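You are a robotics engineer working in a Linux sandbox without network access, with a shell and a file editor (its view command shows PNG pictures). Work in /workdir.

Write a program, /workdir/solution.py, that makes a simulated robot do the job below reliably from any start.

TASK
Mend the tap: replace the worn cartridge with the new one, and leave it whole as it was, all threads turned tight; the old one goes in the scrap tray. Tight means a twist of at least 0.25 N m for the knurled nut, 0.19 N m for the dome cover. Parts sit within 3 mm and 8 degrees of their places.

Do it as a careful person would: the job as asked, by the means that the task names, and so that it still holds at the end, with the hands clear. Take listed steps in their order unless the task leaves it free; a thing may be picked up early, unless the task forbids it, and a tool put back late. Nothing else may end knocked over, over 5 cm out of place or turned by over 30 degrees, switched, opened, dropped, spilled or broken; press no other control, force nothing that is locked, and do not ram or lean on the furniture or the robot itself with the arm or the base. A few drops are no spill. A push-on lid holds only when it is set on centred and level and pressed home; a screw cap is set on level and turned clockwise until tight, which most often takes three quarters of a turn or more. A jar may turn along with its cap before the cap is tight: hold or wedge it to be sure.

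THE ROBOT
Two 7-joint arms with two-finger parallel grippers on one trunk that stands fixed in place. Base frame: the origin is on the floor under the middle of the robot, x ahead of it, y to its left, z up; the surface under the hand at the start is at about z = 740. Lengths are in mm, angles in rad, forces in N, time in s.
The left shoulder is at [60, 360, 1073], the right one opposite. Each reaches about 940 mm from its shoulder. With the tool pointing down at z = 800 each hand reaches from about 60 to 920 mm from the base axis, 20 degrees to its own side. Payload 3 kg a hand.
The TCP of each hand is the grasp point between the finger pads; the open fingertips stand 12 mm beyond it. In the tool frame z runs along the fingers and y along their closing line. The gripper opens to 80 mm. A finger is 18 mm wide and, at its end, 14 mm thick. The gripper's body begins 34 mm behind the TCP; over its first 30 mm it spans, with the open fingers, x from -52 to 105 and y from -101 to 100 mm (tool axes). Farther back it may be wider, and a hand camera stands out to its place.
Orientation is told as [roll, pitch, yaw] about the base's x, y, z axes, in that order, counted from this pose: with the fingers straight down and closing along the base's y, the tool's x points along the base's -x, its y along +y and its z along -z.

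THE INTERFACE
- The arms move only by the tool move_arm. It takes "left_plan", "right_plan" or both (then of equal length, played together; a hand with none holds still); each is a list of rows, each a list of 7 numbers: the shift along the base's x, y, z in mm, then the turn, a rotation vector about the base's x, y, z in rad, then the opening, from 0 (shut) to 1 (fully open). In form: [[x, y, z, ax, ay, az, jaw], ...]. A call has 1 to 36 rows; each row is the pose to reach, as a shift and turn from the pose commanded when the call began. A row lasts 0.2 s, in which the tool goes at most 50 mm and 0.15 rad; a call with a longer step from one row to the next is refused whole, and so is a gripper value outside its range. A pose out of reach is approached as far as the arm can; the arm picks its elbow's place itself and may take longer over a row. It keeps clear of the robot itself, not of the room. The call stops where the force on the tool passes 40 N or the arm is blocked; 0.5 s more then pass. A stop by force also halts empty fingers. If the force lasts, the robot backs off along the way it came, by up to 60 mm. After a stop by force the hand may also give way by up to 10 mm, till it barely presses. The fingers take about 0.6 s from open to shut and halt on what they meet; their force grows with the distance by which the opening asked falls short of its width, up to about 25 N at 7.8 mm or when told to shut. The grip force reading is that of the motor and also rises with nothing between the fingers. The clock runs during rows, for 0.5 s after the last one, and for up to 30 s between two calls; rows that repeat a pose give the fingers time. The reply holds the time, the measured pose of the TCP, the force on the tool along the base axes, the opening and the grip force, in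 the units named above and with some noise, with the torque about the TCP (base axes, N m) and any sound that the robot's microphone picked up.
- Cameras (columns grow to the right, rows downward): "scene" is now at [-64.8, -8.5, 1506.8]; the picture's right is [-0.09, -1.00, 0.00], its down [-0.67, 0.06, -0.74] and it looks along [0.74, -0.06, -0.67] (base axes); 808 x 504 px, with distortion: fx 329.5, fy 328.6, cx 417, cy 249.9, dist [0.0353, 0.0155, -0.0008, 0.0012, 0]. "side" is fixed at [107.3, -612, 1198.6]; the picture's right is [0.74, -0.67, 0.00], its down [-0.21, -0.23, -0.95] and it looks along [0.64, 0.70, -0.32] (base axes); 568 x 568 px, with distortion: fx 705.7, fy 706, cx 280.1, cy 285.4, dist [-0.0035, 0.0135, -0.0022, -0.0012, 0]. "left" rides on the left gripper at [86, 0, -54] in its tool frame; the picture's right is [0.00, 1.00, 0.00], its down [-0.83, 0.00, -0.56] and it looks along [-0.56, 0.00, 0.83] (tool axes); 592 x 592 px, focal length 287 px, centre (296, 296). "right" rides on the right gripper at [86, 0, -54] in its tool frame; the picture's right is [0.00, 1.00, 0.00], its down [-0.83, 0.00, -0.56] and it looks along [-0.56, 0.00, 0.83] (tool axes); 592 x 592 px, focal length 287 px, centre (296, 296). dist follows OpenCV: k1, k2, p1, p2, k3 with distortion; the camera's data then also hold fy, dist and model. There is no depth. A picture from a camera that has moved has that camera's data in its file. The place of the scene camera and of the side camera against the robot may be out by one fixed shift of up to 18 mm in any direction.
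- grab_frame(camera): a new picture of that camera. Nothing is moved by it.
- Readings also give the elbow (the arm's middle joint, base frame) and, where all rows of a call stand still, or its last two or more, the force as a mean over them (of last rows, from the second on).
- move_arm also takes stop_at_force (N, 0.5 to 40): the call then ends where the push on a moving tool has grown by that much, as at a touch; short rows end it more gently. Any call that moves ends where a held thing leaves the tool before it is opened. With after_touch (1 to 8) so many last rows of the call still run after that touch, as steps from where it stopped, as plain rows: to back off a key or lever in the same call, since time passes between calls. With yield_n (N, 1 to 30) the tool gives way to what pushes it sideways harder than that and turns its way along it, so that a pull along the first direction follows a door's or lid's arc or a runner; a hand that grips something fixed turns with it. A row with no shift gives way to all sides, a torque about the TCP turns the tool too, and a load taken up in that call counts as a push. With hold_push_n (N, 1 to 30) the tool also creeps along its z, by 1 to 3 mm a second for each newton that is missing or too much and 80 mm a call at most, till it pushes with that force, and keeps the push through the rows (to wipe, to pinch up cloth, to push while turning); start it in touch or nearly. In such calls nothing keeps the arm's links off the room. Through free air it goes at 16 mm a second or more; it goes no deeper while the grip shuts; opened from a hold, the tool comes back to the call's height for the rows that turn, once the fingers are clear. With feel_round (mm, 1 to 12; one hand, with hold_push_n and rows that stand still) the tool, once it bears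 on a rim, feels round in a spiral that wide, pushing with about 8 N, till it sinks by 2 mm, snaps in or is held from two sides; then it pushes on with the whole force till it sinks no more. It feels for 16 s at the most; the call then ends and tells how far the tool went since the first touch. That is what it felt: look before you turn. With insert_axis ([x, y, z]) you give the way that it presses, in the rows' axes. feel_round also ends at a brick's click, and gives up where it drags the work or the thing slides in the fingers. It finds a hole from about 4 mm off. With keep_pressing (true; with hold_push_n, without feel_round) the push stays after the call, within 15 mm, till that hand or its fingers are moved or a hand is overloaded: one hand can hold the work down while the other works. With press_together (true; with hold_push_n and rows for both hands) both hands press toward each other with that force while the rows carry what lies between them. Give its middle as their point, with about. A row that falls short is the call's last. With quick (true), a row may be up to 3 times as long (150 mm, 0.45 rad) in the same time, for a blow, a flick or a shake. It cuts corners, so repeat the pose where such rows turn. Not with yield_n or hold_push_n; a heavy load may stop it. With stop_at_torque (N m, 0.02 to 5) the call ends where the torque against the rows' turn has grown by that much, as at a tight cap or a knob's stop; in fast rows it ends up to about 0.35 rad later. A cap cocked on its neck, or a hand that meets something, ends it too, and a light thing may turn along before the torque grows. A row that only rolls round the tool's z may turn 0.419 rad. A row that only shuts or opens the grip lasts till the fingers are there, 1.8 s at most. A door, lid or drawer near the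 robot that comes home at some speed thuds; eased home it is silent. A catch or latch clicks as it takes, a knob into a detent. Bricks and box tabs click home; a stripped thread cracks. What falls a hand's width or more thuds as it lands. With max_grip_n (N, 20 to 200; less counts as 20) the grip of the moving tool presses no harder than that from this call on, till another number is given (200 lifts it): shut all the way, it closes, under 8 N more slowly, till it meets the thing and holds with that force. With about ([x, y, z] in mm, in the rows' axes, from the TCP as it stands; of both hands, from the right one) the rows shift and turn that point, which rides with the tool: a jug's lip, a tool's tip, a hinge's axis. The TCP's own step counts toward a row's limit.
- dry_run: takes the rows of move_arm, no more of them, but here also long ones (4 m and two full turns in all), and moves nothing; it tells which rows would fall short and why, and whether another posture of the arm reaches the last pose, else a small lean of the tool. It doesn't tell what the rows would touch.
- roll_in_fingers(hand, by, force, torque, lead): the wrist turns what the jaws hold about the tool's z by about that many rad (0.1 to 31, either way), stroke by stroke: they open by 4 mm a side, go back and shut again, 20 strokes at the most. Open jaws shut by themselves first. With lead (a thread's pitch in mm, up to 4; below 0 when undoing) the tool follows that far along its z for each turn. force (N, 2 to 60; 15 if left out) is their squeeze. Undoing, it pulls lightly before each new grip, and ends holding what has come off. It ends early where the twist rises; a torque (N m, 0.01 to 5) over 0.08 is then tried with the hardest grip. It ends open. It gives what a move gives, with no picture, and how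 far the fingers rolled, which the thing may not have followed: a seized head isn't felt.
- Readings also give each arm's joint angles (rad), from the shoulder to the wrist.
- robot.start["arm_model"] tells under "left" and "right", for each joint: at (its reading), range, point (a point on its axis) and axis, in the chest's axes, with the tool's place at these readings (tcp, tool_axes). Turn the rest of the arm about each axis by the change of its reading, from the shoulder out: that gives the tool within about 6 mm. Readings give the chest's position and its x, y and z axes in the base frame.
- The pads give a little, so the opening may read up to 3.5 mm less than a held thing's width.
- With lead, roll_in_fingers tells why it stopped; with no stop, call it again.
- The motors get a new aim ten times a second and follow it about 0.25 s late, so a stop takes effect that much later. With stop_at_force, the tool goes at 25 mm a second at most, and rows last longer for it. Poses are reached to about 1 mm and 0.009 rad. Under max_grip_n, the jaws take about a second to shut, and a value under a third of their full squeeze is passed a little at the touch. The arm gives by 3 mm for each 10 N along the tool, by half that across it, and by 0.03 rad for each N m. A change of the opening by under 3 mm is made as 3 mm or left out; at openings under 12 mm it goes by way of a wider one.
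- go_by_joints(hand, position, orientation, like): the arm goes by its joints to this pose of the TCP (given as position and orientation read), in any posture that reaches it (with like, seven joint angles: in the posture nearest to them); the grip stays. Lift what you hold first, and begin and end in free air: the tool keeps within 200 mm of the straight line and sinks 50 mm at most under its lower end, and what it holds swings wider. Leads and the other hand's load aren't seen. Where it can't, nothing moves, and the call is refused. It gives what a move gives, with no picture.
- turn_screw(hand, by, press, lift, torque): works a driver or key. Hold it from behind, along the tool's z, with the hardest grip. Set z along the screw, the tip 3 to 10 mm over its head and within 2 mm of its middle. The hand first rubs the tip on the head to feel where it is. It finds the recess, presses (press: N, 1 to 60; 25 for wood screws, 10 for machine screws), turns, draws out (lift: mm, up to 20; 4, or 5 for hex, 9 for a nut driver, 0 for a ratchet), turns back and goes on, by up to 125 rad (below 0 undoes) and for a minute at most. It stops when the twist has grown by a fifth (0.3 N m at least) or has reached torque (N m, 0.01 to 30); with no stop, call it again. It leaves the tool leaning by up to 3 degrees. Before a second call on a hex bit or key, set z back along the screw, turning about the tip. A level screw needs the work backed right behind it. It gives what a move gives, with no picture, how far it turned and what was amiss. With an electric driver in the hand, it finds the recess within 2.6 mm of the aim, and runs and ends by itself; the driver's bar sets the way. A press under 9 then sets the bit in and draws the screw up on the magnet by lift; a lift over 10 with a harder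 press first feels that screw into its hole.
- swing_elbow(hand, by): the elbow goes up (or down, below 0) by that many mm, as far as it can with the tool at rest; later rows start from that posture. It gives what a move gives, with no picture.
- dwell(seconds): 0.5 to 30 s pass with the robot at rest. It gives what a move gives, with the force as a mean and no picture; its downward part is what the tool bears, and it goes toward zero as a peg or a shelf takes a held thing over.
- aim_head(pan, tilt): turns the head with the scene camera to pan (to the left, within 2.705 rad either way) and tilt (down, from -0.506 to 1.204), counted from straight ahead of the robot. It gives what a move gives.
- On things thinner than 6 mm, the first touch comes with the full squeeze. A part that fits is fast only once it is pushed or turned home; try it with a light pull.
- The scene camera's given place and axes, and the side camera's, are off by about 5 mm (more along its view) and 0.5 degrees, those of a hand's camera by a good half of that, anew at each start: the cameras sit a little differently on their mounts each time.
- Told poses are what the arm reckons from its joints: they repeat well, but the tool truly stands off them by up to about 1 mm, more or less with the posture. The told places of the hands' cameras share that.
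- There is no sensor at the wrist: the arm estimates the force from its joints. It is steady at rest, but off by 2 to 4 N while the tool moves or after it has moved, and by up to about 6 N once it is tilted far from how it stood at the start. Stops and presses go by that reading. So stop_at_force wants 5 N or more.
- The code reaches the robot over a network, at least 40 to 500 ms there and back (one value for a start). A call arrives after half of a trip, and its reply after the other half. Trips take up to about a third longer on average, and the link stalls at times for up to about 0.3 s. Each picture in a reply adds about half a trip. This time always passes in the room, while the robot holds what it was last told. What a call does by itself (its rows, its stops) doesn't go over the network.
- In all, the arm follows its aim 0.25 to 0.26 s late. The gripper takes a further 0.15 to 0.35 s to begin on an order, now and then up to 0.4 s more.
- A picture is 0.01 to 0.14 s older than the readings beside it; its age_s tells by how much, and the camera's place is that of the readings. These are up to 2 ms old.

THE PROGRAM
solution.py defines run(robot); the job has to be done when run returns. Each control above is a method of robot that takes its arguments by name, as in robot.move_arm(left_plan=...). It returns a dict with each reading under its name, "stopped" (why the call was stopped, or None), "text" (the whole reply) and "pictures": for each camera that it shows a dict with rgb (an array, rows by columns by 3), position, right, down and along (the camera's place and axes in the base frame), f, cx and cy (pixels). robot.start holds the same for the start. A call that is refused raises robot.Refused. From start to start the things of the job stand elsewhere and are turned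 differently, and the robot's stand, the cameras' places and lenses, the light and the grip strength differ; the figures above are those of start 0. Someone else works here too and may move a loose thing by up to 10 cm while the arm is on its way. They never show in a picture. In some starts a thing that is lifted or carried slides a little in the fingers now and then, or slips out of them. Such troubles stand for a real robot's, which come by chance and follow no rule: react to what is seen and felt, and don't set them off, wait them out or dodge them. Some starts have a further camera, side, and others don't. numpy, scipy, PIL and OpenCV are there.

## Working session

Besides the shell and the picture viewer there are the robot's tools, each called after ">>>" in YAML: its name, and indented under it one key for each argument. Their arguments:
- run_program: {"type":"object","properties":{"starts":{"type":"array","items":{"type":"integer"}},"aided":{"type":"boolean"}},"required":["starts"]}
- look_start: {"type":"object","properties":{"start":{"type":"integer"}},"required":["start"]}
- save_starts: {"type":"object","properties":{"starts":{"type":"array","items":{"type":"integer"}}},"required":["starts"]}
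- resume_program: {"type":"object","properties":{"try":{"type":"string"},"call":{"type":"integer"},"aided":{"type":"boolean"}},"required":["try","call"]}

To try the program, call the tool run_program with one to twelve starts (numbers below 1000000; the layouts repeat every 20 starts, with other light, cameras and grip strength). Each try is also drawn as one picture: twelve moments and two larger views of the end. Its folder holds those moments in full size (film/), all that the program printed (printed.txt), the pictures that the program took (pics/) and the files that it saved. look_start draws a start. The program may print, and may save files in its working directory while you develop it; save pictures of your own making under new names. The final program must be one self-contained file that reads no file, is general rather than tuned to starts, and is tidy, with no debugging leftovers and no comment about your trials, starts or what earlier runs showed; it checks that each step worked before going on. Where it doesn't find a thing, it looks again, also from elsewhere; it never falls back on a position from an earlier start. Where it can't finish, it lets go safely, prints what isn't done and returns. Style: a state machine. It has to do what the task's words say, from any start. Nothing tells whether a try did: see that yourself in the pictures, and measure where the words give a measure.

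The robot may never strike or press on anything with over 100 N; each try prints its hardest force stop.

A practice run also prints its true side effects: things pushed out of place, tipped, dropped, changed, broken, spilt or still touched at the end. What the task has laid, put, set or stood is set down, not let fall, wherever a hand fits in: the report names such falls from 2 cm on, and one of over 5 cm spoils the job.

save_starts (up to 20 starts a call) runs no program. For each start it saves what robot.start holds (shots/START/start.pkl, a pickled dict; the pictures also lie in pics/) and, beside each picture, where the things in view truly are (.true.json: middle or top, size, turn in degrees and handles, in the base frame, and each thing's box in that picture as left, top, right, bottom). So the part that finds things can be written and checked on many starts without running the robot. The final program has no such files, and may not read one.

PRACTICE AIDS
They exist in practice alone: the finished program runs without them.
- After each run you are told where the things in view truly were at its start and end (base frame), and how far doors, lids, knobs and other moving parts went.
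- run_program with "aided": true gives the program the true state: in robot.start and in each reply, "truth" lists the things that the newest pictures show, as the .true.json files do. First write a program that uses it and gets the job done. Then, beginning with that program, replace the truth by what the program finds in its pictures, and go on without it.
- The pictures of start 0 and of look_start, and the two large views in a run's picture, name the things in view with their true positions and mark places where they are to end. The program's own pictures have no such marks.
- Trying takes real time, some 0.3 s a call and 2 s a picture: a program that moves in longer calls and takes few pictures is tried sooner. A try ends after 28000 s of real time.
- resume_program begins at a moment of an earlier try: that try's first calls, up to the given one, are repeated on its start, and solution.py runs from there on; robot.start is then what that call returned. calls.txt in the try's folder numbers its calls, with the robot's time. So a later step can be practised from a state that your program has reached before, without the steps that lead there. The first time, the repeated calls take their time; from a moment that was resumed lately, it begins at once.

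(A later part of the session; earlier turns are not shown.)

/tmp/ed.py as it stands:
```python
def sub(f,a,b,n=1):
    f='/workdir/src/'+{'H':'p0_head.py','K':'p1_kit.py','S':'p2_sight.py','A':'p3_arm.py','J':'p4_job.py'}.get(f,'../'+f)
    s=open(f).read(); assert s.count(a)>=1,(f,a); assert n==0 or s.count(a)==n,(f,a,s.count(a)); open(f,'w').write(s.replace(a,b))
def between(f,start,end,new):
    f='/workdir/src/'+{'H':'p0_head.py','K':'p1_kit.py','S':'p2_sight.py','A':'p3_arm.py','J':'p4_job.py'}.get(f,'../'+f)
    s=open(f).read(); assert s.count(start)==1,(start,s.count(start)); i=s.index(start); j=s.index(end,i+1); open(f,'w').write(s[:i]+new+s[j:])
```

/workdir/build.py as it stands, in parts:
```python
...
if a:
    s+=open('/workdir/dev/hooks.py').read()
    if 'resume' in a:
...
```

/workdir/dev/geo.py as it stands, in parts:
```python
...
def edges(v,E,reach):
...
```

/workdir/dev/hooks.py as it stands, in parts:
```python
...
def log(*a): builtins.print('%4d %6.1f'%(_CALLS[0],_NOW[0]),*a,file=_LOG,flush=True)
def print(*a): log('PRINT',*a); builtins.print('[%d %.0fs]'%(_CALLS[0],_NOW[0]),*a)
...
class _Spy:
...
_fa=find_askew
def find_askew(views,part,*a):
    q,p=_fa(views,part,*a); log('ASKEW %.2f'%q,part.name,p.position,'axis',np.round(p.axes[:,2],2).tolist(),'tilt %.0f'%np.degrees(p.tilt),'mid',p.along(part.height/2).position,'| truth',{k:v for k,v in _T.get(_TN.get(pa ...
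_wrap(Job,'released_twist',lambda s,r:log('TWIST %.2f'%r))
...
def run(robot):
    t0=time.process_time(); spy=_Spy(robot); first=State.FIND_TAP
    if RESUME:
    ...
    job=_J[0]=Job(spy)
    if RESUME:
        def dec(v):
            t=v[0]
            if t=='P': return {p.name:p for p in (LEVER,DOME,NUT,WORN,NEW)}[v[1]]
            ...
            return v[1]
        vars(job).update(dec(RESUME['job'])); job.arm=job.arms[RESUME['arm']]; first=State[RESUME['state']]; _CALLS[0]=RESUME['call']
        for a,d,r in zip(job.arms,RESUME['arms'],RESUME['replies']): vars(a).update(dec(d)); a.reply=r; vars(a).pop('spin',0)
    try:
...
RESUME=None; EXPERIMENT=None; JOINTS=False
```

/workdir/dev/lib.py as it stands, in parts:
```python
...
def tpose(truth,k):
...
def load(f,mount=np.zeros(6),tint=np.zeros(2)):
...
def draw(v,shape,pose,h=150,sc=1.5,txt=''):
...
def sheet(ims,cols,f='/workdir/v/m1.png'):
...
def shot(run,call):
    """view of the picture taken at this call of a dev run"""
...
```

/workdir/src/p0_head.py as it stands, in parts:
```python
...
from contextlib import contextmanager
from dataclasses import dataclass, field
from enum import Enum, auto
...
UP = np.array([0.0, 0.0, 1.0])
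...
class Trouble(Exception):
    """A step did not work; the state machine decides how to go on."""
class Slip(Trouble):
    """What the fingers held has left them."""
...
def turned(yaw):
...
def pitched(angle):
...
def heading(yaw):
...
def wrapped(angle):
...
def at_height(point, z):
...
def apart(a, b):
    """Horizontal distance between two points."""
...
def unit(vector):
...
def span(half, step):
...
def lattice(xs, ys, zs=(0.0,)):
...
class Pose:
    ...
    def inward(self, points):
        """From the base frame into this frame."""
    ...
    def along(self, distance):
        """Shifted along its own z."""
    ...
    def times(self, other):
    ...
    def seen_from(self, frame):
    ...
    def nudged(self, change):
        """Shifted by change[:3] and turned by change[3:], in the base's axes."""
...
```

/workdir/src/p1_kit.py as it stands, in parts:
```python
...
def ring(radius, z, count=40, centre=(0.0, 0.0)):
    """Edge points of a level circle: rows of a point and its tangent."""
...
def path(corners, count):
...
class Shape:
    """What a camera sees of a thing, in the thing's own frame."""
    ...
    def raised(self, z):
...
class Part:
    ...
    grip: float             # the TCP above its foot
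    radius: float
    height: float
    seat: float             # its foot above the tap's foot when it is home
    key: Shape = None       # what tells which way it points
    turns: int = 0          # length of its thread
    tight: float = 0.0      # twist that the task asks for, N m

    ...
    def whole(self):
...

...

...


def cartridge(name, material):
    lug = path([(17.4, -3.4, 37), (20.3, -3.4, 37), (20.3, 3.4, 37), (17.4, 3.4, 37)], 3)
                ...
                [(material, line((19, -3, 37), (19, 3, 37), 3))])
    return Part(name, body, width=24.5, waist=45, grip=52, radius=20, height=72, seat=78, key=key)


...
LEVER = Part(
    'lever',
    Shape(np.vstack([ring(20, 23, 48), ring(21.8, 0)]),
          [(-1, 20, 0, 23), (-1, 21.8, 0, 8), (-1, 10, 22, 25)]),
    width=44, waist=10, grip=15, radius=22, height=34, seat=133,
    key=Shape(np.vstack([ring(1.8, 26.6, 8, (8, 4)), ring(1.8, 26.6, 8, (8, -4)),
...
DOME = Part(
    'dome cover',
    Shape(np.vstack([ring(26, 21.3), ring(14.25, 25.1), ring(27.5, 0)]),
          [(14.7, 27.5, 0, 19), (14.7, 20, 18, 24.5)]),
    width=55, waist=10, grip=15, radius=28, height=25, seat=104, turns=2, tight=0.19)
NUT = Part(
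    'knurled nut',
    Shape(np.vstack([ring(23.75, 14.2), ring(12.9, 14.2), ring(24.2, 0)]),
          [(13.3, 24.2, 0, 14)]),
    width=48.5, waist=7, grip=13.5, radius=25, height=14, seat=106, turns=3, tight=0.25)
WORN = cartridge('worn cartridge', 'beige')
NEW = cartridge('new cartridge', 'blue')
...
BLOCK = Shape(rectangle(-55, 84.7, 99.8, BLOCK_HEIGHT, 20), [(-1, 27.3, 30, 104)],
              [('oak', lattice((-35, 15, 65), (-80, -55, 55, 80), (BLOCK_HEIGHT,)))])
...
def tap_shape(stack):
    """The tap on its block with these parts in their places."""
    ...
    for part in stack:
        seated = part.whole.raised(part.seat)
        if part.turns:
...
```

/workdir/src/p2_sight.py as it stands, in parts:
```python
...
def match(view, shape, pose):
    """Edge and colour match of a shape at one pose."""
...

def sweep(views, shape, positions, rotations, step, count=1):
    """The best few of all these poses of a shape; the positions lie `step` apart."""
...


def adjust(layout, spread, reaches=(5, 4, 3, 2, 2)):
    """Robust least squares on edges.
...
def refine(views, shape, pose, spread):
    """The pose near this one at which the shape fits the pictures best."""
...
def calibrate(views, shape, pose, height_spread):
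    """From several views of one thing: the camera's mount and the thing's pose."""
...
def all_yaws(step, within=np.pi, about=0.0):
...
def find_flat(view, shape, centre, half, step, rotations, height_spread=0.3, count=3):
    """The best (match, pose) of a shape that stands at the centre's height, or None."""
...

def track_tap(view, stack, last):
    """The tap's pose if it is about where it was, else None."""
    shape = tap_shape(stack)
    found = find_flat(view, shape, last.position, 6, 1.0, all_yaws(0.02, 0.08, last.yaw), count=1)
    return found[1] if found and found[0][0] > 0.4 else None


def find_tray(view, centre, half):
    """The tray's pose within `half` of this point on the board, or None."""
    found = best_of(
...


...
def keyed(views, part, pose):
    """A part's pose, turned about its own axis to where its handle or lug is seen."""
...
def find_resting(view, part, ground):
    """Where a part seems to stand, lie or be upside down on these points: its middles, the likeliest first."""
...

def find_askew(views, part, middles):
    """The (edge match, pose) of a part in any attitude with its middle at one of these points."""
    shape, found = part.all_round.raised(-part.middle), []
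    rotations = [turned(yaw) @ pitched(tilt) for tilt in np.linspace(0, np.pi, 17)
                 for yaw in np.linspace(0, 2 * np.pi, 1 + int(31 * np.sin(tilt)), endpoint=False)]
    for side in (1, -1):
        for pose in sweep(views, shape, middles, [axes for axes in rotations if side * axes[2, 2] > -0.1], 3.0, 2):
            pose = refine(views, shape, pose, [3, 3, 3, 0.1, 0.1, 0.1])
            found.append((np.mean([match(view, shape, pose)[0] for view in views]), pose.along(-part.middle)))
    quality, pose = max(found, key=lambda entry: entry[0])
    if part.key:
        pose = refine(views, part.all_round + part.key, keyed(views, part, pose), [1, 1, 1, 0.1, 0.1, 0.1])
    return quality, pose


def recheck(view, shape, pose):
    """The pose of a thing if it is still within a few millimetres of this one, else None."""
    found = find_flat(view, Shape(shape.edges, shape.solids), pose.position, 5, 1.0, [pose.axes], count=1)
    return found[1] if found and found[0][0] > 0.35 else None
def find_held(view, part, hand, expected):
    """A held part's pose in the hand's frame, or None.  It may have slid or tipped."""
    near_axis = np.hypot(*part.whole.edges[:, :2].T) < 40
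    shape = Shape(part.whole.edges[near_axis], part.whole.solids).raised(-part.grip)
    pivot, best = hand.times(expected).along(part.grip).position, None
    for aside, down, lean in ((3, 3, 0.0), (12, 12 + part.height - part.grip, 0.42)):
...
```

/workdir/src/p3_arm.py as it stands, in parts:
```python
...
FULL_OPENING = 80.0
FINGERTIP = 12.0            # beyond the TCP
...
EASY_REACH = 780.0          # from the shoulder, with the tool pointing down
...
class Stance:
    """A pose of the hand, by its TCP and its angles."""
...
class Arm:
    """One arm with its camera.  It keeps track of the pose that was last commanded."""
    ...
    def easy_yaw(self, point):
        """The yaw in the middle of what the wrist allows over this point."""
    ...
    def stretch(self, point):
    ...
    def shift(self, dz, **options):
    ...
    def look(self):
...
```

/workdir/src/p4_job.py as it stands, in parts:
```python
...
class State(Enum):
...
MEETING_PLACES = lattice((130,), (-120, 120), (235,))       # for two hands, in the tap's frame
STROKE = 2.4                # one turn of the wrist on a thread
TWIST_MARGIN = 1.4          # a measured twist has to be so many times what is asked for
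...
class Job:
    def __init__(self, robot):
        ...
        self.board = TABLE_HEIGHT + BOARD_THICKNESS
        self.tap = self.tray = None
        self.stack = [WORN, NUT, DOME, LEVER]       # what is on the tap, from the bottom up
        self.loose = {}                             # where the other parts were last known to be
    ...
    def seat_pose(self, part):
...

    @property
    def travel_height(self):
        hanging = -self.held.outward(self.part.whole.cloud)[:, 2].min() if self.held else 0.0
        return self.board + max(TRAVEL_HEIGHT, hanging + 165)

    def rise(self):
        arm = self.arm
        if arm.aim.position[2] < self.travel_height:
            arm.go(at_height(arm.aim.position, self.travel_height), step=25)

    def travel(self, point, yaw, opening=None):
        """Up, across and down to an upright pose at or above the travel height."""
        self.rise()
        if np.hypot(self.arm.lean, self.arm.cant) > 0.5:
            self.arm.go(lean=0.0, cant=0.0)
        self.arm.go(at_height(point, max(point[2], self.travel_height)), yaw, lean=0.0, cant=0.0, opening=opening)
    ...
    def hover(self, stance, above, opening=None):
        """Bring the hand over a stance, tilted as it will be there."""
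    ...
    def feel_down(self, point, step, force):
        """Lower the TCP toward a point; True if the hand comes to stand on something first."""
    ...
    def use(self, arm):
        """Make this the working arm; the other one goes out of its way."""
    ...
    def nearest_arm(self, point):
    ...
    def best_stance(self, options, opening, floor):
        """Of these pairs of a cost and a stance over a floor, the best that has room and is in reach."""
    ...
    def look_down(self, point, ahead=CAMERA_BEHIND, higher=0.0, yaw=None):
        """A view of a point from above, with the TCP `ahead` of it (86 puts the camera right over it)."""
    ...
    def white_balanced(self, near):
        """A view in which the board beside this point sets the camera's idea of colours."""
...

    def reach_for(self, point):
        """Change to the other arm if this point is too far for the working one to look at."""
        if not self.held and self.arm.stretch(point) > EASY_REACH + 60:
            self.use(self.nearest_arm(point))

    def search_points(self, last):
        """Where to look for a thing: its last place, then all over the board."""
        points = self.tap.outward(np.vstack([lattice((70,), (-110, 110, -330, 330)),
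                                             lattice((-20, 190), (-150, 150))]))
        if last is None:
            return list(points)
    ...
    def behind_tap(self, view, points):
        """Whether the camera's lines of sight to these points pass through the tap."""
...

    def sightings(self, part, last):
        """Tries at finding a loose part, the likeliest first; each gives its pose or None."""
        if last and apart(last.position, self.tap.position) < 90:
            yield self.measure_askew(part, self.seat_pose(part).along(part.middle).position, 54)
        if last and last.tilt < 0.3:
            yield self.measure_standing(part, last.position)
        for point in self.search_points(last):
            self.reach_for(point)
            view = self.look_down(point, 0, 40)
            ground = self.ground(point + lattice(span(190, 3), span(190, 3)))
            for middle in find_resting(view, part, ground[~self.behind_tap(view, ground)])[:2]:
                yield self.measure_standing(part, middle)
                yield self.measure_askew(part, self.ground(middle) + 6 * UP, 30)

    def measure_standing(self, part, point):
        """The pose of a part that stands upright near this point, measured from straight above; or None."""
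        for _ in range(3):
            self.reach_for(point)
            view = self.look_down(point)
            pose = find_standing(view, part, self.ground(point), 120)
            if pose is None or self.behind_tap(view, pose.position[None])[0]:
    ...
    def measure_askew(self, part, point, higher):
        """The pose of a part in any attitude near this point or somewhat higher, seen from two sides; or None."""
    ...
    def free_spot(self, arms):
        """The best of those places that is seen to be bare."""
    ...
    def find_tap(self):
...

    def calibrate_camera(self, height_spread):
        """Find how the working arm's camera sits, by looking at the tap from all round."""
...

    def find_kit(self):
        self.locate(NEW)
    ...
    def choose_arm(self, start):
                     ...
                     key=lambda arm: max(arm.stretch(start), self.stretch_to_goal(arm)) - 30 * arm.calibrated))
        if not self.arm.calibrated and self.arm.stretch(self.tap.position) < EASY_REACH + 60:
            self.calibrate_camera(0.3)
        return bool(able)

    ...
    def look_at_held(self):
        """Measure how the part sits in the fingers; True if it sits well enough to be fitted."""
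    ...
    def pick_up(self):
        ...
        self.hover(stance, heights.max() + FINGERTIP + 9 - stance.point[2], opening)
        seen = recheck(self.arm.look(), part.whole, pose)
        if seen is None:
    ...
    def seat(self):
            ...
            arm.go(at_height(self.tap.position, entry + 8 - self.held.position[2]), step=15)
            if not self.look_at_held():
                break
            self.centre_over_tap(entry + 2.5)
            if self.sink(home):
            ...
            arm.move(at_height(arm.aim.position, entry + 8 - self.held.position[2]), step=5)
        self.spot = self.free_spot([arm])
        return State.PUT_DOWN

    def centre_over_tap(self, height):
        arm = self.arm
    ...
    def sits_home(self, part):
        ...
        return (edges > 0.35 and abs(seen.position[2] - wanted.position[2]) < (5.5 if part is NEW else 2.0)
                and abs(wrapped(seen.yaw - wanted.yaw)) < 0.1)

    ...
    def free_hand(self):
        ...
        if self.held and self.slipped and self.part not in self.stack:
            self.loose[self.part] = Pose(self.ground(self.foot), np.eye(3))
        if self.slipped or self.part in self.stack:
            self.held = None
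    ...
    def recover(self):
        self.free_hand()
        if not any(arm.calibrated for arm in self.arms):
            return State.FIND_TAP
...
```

View /workdir/v/m1.png

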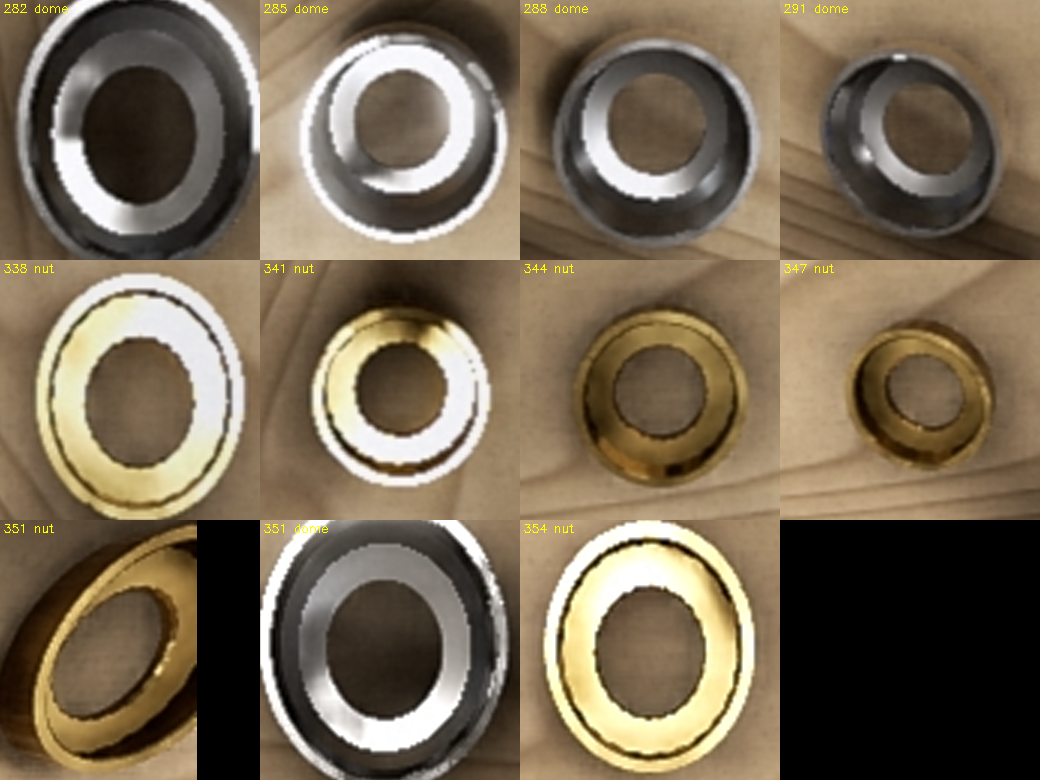

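```bash
cd /workdir && cat > /tmp/t2.py <<'E'
exec(open('/workdir/dev/lib.py').read())
F=np.diag([1,-1,-1.])
for nm,P,cs,rings in (('dome',[431,-55,752.5+25],(285,288,291,282),[(27.5,0),(25.3,0),(21,22.5),(14.25,23.5)]),('nut',[434,144,752.5+14],(341,344,347,338),[(24.2,0),(21.2,0),(21.1,11),(13,12)])):
    vs=[shot('024_start6',c) for c in cs]
    pose=Pose(np.array(P,float),F)
    def vis(r,z,v):
        E=ring(r,z,40); eye=pose.inward(v.camera.position); s=(0-z)/(eye[2]-z); q=E[:,:3]+s*(eye-E[:,:3]); return np.hypot(q[:,0],q[:,1])<=(rings[1][0]-.5 if z else 99)
    masks=[[vis(r,z,v) for r,z in rings] for v in vs]
    def layout(c):
        for k,(v,m) in enumerate(zip(vs,masks)):
            yield v,np.vstack([ring(r+c[6+2*i],z+c[7+2*i],40)[m[i]] for i,(r,z) in enumerate(rings)]),pose.nudged(np.r_[c[:3]+np.r_[c[14+2*k:16+2*k],0],0,0,0])
    c=adjust(layout,[3,3,.3,0,0,0]+[.3,0,1,0,1,3,1,3]+[2]*8,reaches=(4,3,2,1.5,1.5,1.5))
    print(nm,c[:3],np.array(rings)+c[6:14].reshape(-1,2),c[14:])
print(pickle.load(open('/workdir/shots/0/start.pkl','rb'))['arm_model']['right']['range'])
E
python /tmp/t2.py
```

```text
dome [-0.56  0.83 -0.18] [[26.07  0.  ]
 [25.82  0.  ]
 [20.61 17.  ]
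 [13.76 17.59]] [-0.37 -3.92  0.4   0.78  0.44  3.48 -0.72  0.03]
nut [-0.19  1.69 -0.12] [[22.96  0.  ]
 [22.12  0.  ]
 [22.73 10.28]
 [12.84  5.34]] [-2.02 -3.42  0.89  1.23  0.88  3.14  0.18 -0.2 ]
[[-2.86234, 2.86234], [-1.72788, 1.72788], [-2.86234, 2.86234], [0.10472, 3.03687], [-2.86234, 2.86234], [-0.57596, 3.12414], [-3.64774, 2.07694]]
```

```bash
cd /workdir && cat > /tmp/t2.py <<'E'
exec(open('/workdir/dev/lib.py').read())
F=np.diag([1,-1,-1.]); ims=[]
for nm,P,cs,rings in (('dome',[431,-55,752.5+25],(285,288,291,351),[(27.3,0),(25.2,0),(20.8,21),(14.1,21)]),('nut',[434,144,752.5+14],(341,344,347,351),[(24.2,0),(21.2,0),(21.2,9),(12.9,9)])):
    for c in cs:
        v=shot('024_start6',c)
        pose=Pose(np.array(P,float),F)
        pose=refine([v],Shape(ring(*rings[0])),pose,[4,4,0,0,0,0]) if c!=351 else pose.nudged(np.r_[0,0,0,0,0,0.])
        E=np.vstack([ring(r,z,24) for r,z in rings])
        ims.append(draw(v,Shape(E),pose,h=170,sc=4 if c!=351 else 3))
sheet(ims,4)
E
python /tmp/t2.py
```

```text
(no output)
```

View /workdir/v/m1.png

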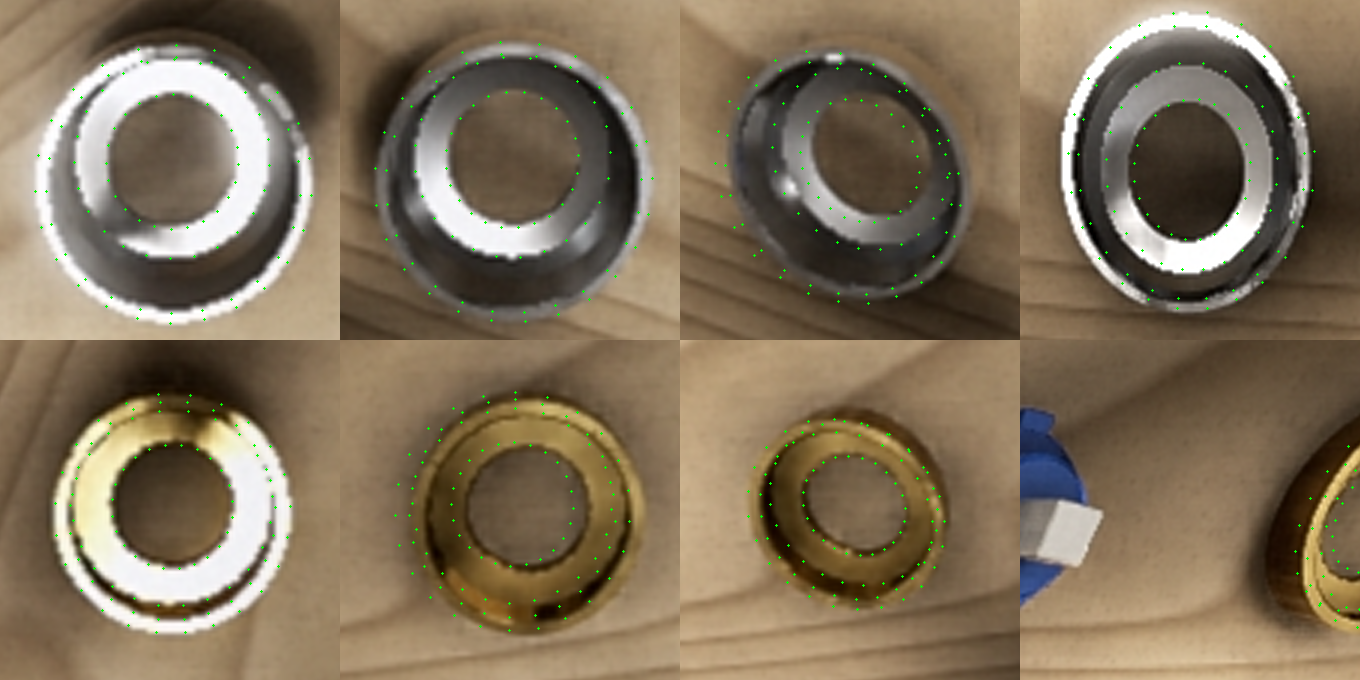

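```bash
cd /workdir && python - <<'E'
exec(open('/tmp/ed.py').read())
sub('K','''    key: Shape = None       # what tells which way it points
''','''    key: Shape = None       # what tells which way it points
    inside: Shape = None    # the walls of a hollow part, with the edges within
''')
between('K','''    @property
    def all_round(self):''','def cartridge','''    @property
    def all_round(self):
        """Its round shape as it is seen from any side."""
        if self.inside:
            return Shape(np.vstack([self.shape.edges, self.inside.edges]), self.inside.solids, outlined=True)
        return Shape(self.shape.edges, self.shape.solids, self.shape.skins, outlined=True)

    def shape_at(self, pose):
        """The whole shape to look for when it has this attitude."""
        if pose.tilt < 0.5:
            return self.whole
        return self.all_round + self.key if self.key else self.all_round


''')
sub('K','''    width=55, waist=10, grip=15, radius=28, height=25, seat=104, turns=2, tight=0.19)''','''    width=55, waist=10, grip=15, height=25, seat=104, turns=2, tight=0.19,
    inside=Shape(np.vstack([ring(25.2, 0), ring(20.8, 21.5), ring(14.1, 21.5)]),
                 [(25.6, 27.5, 0, 19), (22.5, 26, 18, 21.5), (14.7, 22.9, 21.3, 24.6)]))''')
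sub('K','''    width=48.5, waist=7, grip=13.5, radius=25, height=14, seat=106, turns=3, tight=0.25)''','''    width=48.5, waist=7, grip=13.5, height=14, seat=106, turns=3, tight=0.25,
    inside=Shape(np.vstack([ring(21.2, 0), ring(21.2, 9.5), ring(12.9, 9.5)]),
                 [(21.7, 24.2, 0, 14), (13.3, 22.1, 9.3, 14)]))''')
sub('K','grip=52, radius=20, ','grip=52, ')
sub('K','grip=15, radius=22, ','grip=15, ')
sub('K','''    radius: float
''','')
sub('S','''def sweep(views''','''def support(views, shape, pose):
    """How much of the pictures a shape at this pose explains: the more edges that match, the better."""
    return sum((match(view, shape, pose)[0] - 0.3)
               * len(shape.seen_from(pose.inward(view.camera.position)).edges) for view in views)


def sweep(views''')
between('S','def find_askew(','def recheck(','''def find_askew(views, part, middles):
    """The (edge match, pose) of a part in any attitude with its middle at one of these points."""
    shape, found = part.all_round.raised(-part.middle), []
    for tilts in np.split(np.linspace(0, np.pi, 18), 3):
        rotations = [turned(yaw) @ pitched(tilt) for tilt in tilts
                     for yaw in np.linspace(0, 2 * np.pi, 1 + int(31 * np.sin(tilt)), endpoint=False)]
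        for pose in sweep(views, shape, middles, rotations, 3.0, 2):
            found.append(refine(views, shape, pose, [3, 3, 3, 0.1, 0.1, 0.1]).along(-part.middle))
    shape = part.all_round
    if part.key:
        shape = shape + part.key
        found = [refine(views, shape, keyed(views, part, pose), [1, 1, 1, 0.1, 0.1, 0.1]) for pose in found]
    pose = max(found, key=lambda pose: support(views, shape, pose))
    return np.mean([match(view, shape, pose)[0] for view in views]), pose


''')
sub('S','''    near_axis = np.hypot(*part.whole.edges[:, :2].T) < 40
    shape = Shape(part.whole.edges[near_axis], part.whole.solids).raised(-part.grip)
''','''    whole = part.shape_at(expected)
    shape = Shape(whole.edges[np.hypot(*whole.edges[:, :2].T) < 40], whole.solids,
                  outlined=whole.outlined).raised(-part.grip)
''')
sub('J','recheck(self.arm.look(), part.whole, pose)','recheck(self.arm.look(), part.shape_at(pose), pose)')
sub('S','''Shape(shape.edges, shape.solids), pose.position, 5''','''replace(shape, skins=[]), pose.position, 5''')
sub('H','from dataclasses import dataclass, field','from dataclasses import dataclass, field, replace')
between('J','    def sightings(','    def measure_standing(','''    def sightings(self, part, last):
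        """Tries at finding a loose part, the likeliest first; each gives its pose or None."""
        stood = last is None or last.tilt < 0.3
        if last and apart(last.position, self.tap.position) < 90:
            yield self.measure_askew(part, self.seat_pose(part).along(part.middle).position, 54)
        if last and stood:
            yield self.measure_standing(part, last.position)
        for point in self.search_points(last):
            self.reach_for(point)
            view = self.look_down(point, 0, 40)
            ground = self.ground(point + lattice(span(190, 3), span(190, 3)))
            for middle in find_resting(view, part, ground[~self.behind_tap(view, ground)])[:2]:
                if stood:
                    yield self.measure_standing(part, middle)
                pose = self.measure_askew(part, self.ground(middle) + 3 * UP, 33)
                if pose and pose.tilt < 0.15:
                    yield self.measure_standing(part, pose.position)
                yield pose

''')
sub('J','''            self.loose[self.part] = Pose(self.ground(self.foot), np.eye(3))
''','''            self.loose[self.part] = Pose(self.ground(self.foot), TOPPLED)
''')
sub('J','''STROKE = 2.4 ''','''TOPPLED = pitched(np.pi / 2)        # the attitude that a fallen part is taken to have till it is seen
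STROKE = 2.4 ''')
between('S','def track_tap(','def find_tray(','''def track_tap(view, stack, last):
    """The tap's pose if it is about where it was, else None."""
    found = find_flat(view, tap_shape(stack), last.position, 6, 1.0, all_yaws(0.02, 0.08, last.yaw), count=1)
    if found and found[0][0] > 0.4 and match(view, BLOCK, found[1])[0] > 0.3:
        return found[1]
    return None


''')
E
cat > /tmp/t3.py <<'E'
exec(open('/workdir/dev/lib.py').read())
import time
def go(run,cs,part,point,higher):
    vs=[shot(run,c) for c in cs]; t=time.time()
    q,p=find_askew(vs,part,np.array(point,float)+lattice(span(15,3),span(15,3),np.arange(0,higher,3)))
    F=Pose(part.height*UP,np.diag([1,-1,-1.]))
    alt=refine(vs,part.all_round,p.times(F),[3,3,3,.1,.1,.1])
    print(run,cs,part.name,'%.2f'%q,p.position,'tilt %.0f'%np.degrees(p.tilt),'sup %.0f alt %.0f'%(support(vs,part.all_round,p),support(vs,part.all_round,alt)),'%.0fs'%(time.time()-t))
    return [draw(v,part.shape_at(p),p,h=130,sc=2.5) for v in vs]
ims=[]
ims+=go('024_start6',(285,288),DOME,[431,-55,755],33)
ims+=go('024_start6',(341,344),NUT,[434,144,755],33)
ims+=go('019_start12',(133,136),DOME,[640,195,872],54)
ims+=go('019_start5',(112,115),LEVER,[526,256,755],33)
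sheet(ims,4)
# BLOCK match in tap views
import re
vals=[]
for run in sorted(glob.glob('runs/019_*')):
    run=os.path.basename(run)
    L=[l for l in open('runs/%s/log.txt'%run) if ' TAP ' in l][:14]
    out=[]
    for l in L:
        c=int(l.split()[0]); v=shot(run,c); m=re.search(r'TAP \[(.*?)\] yaw (\S+)',l); p=Pose(np.array(m.group(1).split(),float),turned(np.radians(float(m.group(2)))))
        out.append(match(v,BLOCK,p)[0])
    print(run,np.array(out))
E
python /tmp/t3.py
```

```text
024_start6 (285, 288) dome cover 0.71 [433.18 -52.64 773.82] tilt 180 sup 160 alt 56 26s
024_start6 (341, 344) knurled nut 0.67 [431.37 143.05 768.67] tilt 179 sup 138 alt 91 21s
019_start12 (133, 136) dome cover 0.73 [640.75 194.91 860.23] tilt 0 sup 131 alt -22 37s
019_start5 (112, 115) lever 0.81 [526.06 255.97 780.38] tilt 174 sup 54 alt 14 16s
019_start0 [0.51 0.61 0.59 0.47 0.62 0.6  0.56 0.5  0.57 0.5  0.63 0.61]
019_start1 [0.6  0.62 0.61 0.45 0.48 0.48 0.52 0.58 0.53 0.47 0.62 0.57]
019_start10 [0.61 0.56 0.58 0.61 0.58 0.59 0.59 0.6  0.59 0.63 0.68 0.64]
019_start11 [0.62 0.62 0.63 0.62 0.63 0.63 0.59 0.64 0.59 0.55 0.63 0.59]
019_start12 [ 0.66  0.62  0.65  0.01 -0.   -0.11 -0.12 -0.1  -0.02 -0.09 -0.05 -0.08 -0.05 -0.02]
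019_start13 [0.62 0.64 0.62 0.64 0.54 0.25 0.6  0.51 0.59 0.61 0.63 0.61]
019_start15 [0.58 0.62 0.6  0.55 0.45 0.48 0.58 0.63 0.59 0.51 0.64 0.62]
019_start19 [0.51 0.62 0.63 0.47 0.5  0.5  0.6  0.61 0.61 0.53 0.61 0.61]
019_start5 [0.51]
019_start6 [0.66 0.59 0.61 0.62 0.61 0.64 0.6  0.62 0.59 0.64 0.65 0.68]
019_start7 [0.65 0.63 0.64 0.62 0.84 0.82 0.59 0.66 0.6  0.61 0.66 0.65]
019_start9 [0.54 0.59 0.6  0.54 0.55 0.51 0.57 0.59 0.55 0.59 0.62 0.59]
```

View /workdir/v/m1.png

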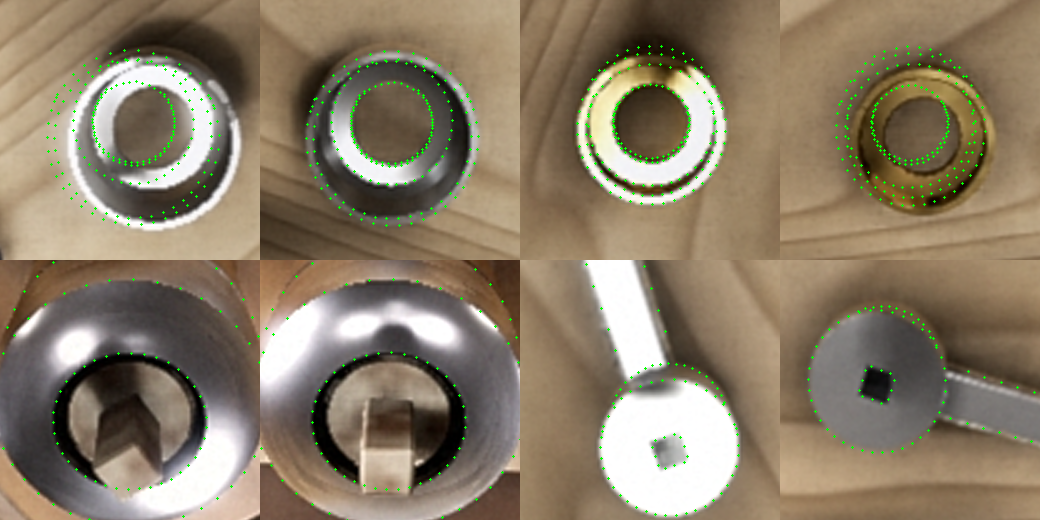

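```bash
cd /workdir && grep " TAP " runs/019_start13/log.txt | cut -c1-140; cat > /tmp/t4.py <<'E'
exec(open('/workdir/dev/lib.py').read())
import re
ims=[]
for run in sorted(glob.glob('runs/019_*')):
    run=os.path.basename(run)
    if run in('019_start12','019_start5'): continue
    L=open('runs/%s/log.txt'%run).read().split('\n')
    i=[k for k,l in enumerate(L) if 'STATE FASTEN new' in l][0]
    l=[l for l in L[i:] if ' TAP ' in l][0]
    c=int(l.split()[0]); v=shot(run,c); m=re.search(r'TAP \[(.*?)\] yaw (\S+)',l); p=Pose(np.array(m.group(1).split(),float),turned(np.radians(float(m.group(2)))))
    w=p.along(NEW.seat); t=tpose(v.truth,'new'); 
    a=refine([v],NEW.whole,w,[.3,.3,3,0,0,.1])
    b=refine([v],NEW.shape,w,[1,1,2,0,0,0]); b2=keyed([v],NEW,b); b3=refine([v],NEW.whole,b2,[1,1,.3,0,0,.05])
    d=lambda q:np.degrees(wrapped(q.yaw-t.yaw))
    print(run,'true off %.1f'%np.degrees(wrapped(t.yaw-tpose(v.truth,'tap').yaw)),'old err %.1f'%d(a),'keyed %.1f ref %.1f'%(d(b2),d(b3)),'z',b.position[2]-t.position[2],'cam off',apart(v.camera.position,p.position))
    ims.append(draw(v,NEW.whole,b3,h=130,sc=2))
sheet(ims,5)
E
python /tmp/t4.py
```

```text
  48   78.5 TAP [640.4  44.7 752.4] yaw 179.4 tilt 0.0 ERR [ 0.4 -0.3  0.4] -0.6 truetilt 0 [0.7, 0.91]
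  90  139.2 TAP [640.6  44.8 752.4] yaw 179.5 tilt 0.0 ERR [ 0.6 -0.2  0.4] -0.5 truetilt 0 [0.79, 0.92]
 149  224.4 TAP [641.2  44.3 752.4] yaw 179.5 tilt 0.0 ERR [ 1.2 -0.7  0.4] -0.5 truetilt 0 [0.75, 0.92]
 223  332.1 TAP [642.9  44.6 752.4] yaw 179.2 tilt 0.0 ERR [1.9 0.6 0.4] -0.8 truetilt 0 [0.79, 0.75]
 268  386.1 TAP [642.   45.2 752.4] yaw 179.3 tilt 0.0 ERR [1.  1.2 0.4] -0.7 truetilt 0 [0.75, 0.75]
 278  401.2 TAP [642.5  44.7 752.4] yaw -176.3 tilt 0.0 ERR [1.5 0.7 0.4] 3.7 truetilt 0 [0.68, 0.75]
 294  419.0 TAP [642.   45.6 752.4] yaw 179.4 tilt 0.0 ERR [1.  1.6 0.4] -0.6 truetilt 0 [0.73, 0.75]
 369  526.9 TAP [642.4  45.1 752.4] yaw 179.4 tilt 0.0 ERR [0.4 0.1 0.4] -0.6 truetilt 0 [0.72, 0.75]
 385  545.0 TAP [642.8  46.3 752.4] yaw 179.8 tilt 0.0 ERR [0.8 1.3 0.4] -0.2 truetilt 0 [0.76, 0.75]
 428  612.3 TAP [643.6  46.4 752.4] yaw -180.0 tilt 0.0 ERR [1.6 0.2 0.4] -1.0 truetilt 0 [0.78, 0.75]
 444  631.2 TAP [642.7  46.5 752.4] yaw -180.0 tilt 0.0 ERR [0.7 0.3 0.4] -1.0 truetilt 0 [0.79, 0.92]
 466  657.3 TAP [643.4  46.  752.4] yaw -180.0 tilt 0.0 ERR [ 1.4 -0.1  0.4] -1.0 truetilt 0 [0.71, 0.91]
019_start0 true off 2.0 old err -0.9 keyed -1.8 ref -0.7 z 2.003602629842703 cam off 16.368616077478897
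019_start1 true off -1.0 old err -0.1 keyed 0.6 ref -0.1 z 1.6167347600170388 cam off 13.696701639601535
019_start10 true off -1.0 old err -0.6 keyed 0.3 ref -0.3 z 1.9444902545515106 cam off 19.203648984346103
019_start11 true off 0.0 old err -0.4 keyed -0.5 ref -0.4 z 1.151427352541532 cam off 19.014856475403743
019_start13 true off 7.0 old err -0.7 keyed -1.3 ref -0.5 z 1.7029897066524882 cam off 17.686378736951784
019_start15 true off 0.0 old err -0.2 keyed -0.3 ref -0.2 z 0.6909459330014442 cam off 13.327914298927599
019_start19 true off 4.0 old err 0.3 keyed 0.1 ref 0.3 z 0.5463428205446235 cam off 17.62558076281099
019_start6 true off 0.0 old err -0.1 keyed -2.3 ref -1.6 z -1.8434840447816896 cam off 15.718481462380053
019_start7 true off 0.0 old err 0.0 keyed -0.1 ref -0.1 z 1.214255133012216 cam off 15.41507254862515
019_start9 true off 3.0 old err -0.8 keyed -1.4 ref -0.9 z 1.6381754728487294 cam off 13.977314888956462
```

View /workdir/v/m1.png

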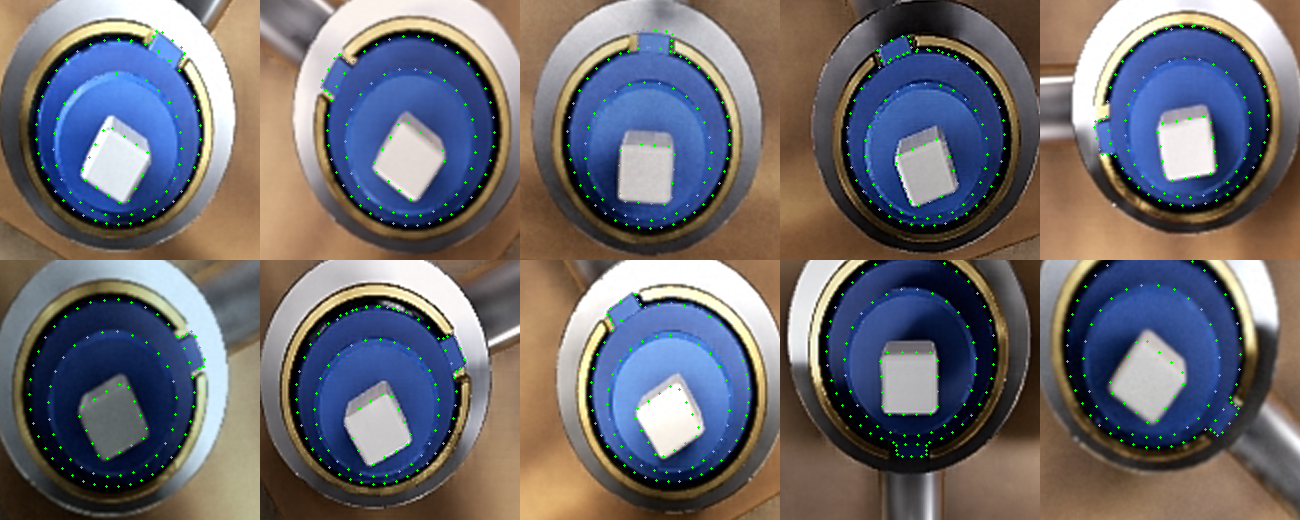

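```bash
cd /workdir && python - <<'E'
exec(open('/tmp/ed.py').read())
sub('K',"seated = part.whole.raised(part.seat)","seated = (part.whole if part is LEVER else part.shape).raised(part.seat)")
sub('S',"found[1])[0] > 0.3:\n        return found[1]","found[1])[0] > 0.2:\n        return found[1]")
sub('J',"wanted.yaw)) < 0.1)","wanted.yaw)) < 0.09)")
between('J','    def reach_for(','    def search_points(','''    def reach_for(self, point):
        """With an empty hand, get ready to look at this point: with the other arm if it is too far."""
        if self.held:
            return
        if self.arm.stretch(point) > EASY_REACH + 60:
            self.use(self.nearest_arm(point))
        if not self.arm.calibrated:
            self.fit_camera(*self.views_round_tap(), 0.3)

''')
between('J','    def calibrate_camera(','    def find_kit(','''    def views_round_tap(self):
        """Views of the tap from all round, and its rough pose."""
        arm = self.arm
        middle = arm.easy_yaw(self.tap.position)
        self.look_down(self.tap.position, 0, 110, yaw=middle)
        views = [self.white_balanced(self.tap.position)]
        found = find_tap(views[0], self.stack, self.tap.position, 120)
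        if not found or found[0][0] < 0.4:
            raise Trouble('the tap does not look as it should')
        over = at_height(found[1].position, self.board + 230)
        over += max(0.0, arm.stretch(over) - 720) * unit(at_height(arm.shoulder - over, 0))
        for yaw in middle + np.array([1.8, 0.6, -0.6, -1.8]):
            self.travel(over + 40 * heading(yaw), yaw)
            views.append(arm.look())
        return views, Pose(at_height(found[1].position, self.board), found[1].axes)

    def fit_camera(self, views, rough, height_spread):
        """Find how the working arm's camera sits on its hand, and the tap's pose with it."""
        shape = tap_shape(self.stack)
        mount, pose = calibrate(views, shape, rough, height_spread)
        if np.median([match(view, shape, pose)[0] for view in views]) < 0.5:
            raise Trouble('the views of the tap do not agree')
        self.arm.mount, self.arm.calibrated, self.tap = mount, True, pose

    def measure(self):
        """Calibrate the camera on the tap, and feel how high the board is."""
        self.board = self.tap.position[2]
        views, rough = self.views_round_tap()
        self.fit_camera(views, rough, 10)
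        self.board = self.tap.position[2]
        spot = self.free_spot([self.arm]) + FINGERTIP * UP
        stance = self.best_stance([(0, Stance(spot, yaw)) for yaw in span(np.pi, 0.2)], 0, self.board)
        if stance is None:
            raise Trouble('there is no room to feel for the board')
        self.hover(stance, 14, opening=0)
        if not self.feel_down(spot - 12 * UP, 1.0, 6):
            raise Trouble('the board is not where it seemed to be')
        self.board = self.arm.pose.position[2] - FINGERTIP
        self.arm.shift(30, opening=FULL_OPENING)
        self.fit_camera(views, Pose(at_height(self.tap.position, self.board), self.tap.axes), 0.3)
        self.measured = True
        return State.FIND_KIT

''')
sub('J','''        if not self.arm.calibrated and self.arm.stretch(self.tap.position) < EASY_REACH + 60:
            self.calibrate_camera(0.3)
''','''        self.reach_for(start)
''')
sub('J','''        self.tap = self.tray = None
''','''        self.measured = False                       # the board's height has been felt
        self.tap = self.tray = None
''')
sub('J',"if not any(arm.calibrated for arm in self.arms):","if not self.measured:")
sub('J','''        self.spot = self.free_spot([arm])
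        return State.PUT_DOWN

    def centre''','''        raise Trouble(f'the {part.name} does not go into its place')

    def centre''')
sub('J','''            if not self.look_at_held():
                break
''','''            if not self.look_at_held():
                raise Trouble(f'the {part.name} has slid in the fingers')
''')
sub('dev/hooks.py',"vars(job).update(dec(RESUME['job']));","job.measured=True; vars(job).update(dec(RESUME['job']));")
E
python - <<'E'
import json,glob,numpy as np
for s in range(20):
    T={}
    for f in glob.glob('/workdir/shots/%d/pics/*.true.json'%s):
        d=json.load(open(f)); d=d if isinstance(d,list) else d.get('things') or d.get('truth') or list(d.values())[0]
        for t in d:
            if 'centre' in t: T[t['name']]=t['centre']
    a=np.array(T['old mixer tap'][:2])+[64,0]
    print(s,a,'R %.0f'%np.hypot(a[0]-60,a[1]+360),'new',T.get('new cartridge',[0,0])[:2],'tray',T.get('scrap tray',[0,0])[:2])
E
cat > dev/x5.py <<'E'
# fault injection: drops at random moments of carries
def _exp(job,first):
    rng=np.random.default_rng(int(abs(sum(job.robot.start['left_position']))*1000+abs(sum(job.robot.start['right_position']))*7)+SEED)
    left=Counter({p:1 for p in (LEVER,DOME,NUT,WORN,NEW) if rng.random()<RATE}); busy=[False]
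    mv=Arm.move
    def move(arm,to=None,yaw=None,**o):
        if not busy[0] and job.held and arm is job.arm and to is not None and left[job.part]>0 and job.part not in job.stack and 'turn' not in o and np.linalg.norm(to-arm.aim.position)>20 and rng.random()<0.3:
            left[job.part]-=1; busy[0]=True
            try:
                sh=rng.uniform(.3,1); p=arm.aim.position+sh*(to-arm.aim.position)
                mv(arm,p,**{k:v for k,v in o.items() if k in('step','stop_at_force')})
                tilt=np.zeros(2)
                if p[2]>job.board+195 and rng.random()<.6:
                    tilt=rng.normal(0,.35,2).clip(-.45,.45); mv(arm,lean=tilt[0],cant=tilt[1])
                mv(arm,opening=arm.opening+10,rest=2); job.robot.dwell(seconds=1) if 0 else None
                mv(arm,lean=0.,cant=0.) if tilt.any() else None
                print('INJECT',job.part.name,'at',job.tap.inward(p),'tilt',np.round(tilt,2).tolist())
            finally: busy[0]=False
            raise Slip('injected')
        return mv(arm,to,yaw,**o)
    Arm.move=move
    return first
EXPERIMENT=_exp; SEED=1; RATE=0.6
E
python build.py dev exp dev/x5.py
```

```text
0 [690.  95.] R 777 new [652.0, -59.0] tray [670.0, -235.0]
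1 [690.  45.] R 749 new [721.0, -97.0] tray [670.0, -285.0]
2 [640. 145.] R 769 new [510.0, -59.0] tray [620.0, -185.0]
3 [640.  95.] R 737 new [652.0, -70.0] tray [523.0, -198.0]
4 [590.  95.] R 699 new [604.0, -46.0] tray [570.0, -235.0]
5 [690.  95.] R 777 new [565.0, -155.0] tray [670.0, -235.0]
6 [590. 245.] R 804 new [434.0, 36.0] tray [570.0, 43.0]
7 [640. 195.] R 803 new [504.0, 5.0] tray [620.0, -135.0]
8 [590. 145.] R 732 new [572.0, -47.0] tray [570.0, -185.0]
9 [690.  95.] R 777 new [688.0, -99.0] tray [670.0, -235.0]
10 [640. 245.] R 838 new [528.0, 85.0] tray [620.0, -85.0]
11 [590. 195.] R 767 new [610.0, 30.0] tray [495.0, -70.0]
12 [640. 195.] R 803 new [483.0, 34.0] tray [582.0, 0.0]
13 [640.  45.] R 707 new [465.0, -184.0] tray [579.0, -144.0]
14 [690. 245.] R 873 new [549.0, 69.0] tray [670.0, -85.0]
15 [640.  45.] R 707 new [502.0, -138.0] tray [620.0, -285.0]
16 [540.  95.] R 661 new [419.0, -59.0] tray [440.0, -185.0]
17 [690. 245.] R 873 new [520.0, 21.0] tray [658.0, 29.0]
18 [690. 195.] R 840 new [688.0, -10.0] tray [670.0, -135.0]
19 [690.  95.] R 777 new [552.0, -157.0] tray [687.0, -138.0]
1951 lines
```

```bash
cd /workdir && python - <<'E'
exec(open('/tmp/ed.py').read())
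sub('J','''        self.board = self.tap.position[2]
        views, rough''','''        views, rough''')
E
python build.py dev exp dev/x5.py
```

```text
1950 lines
```

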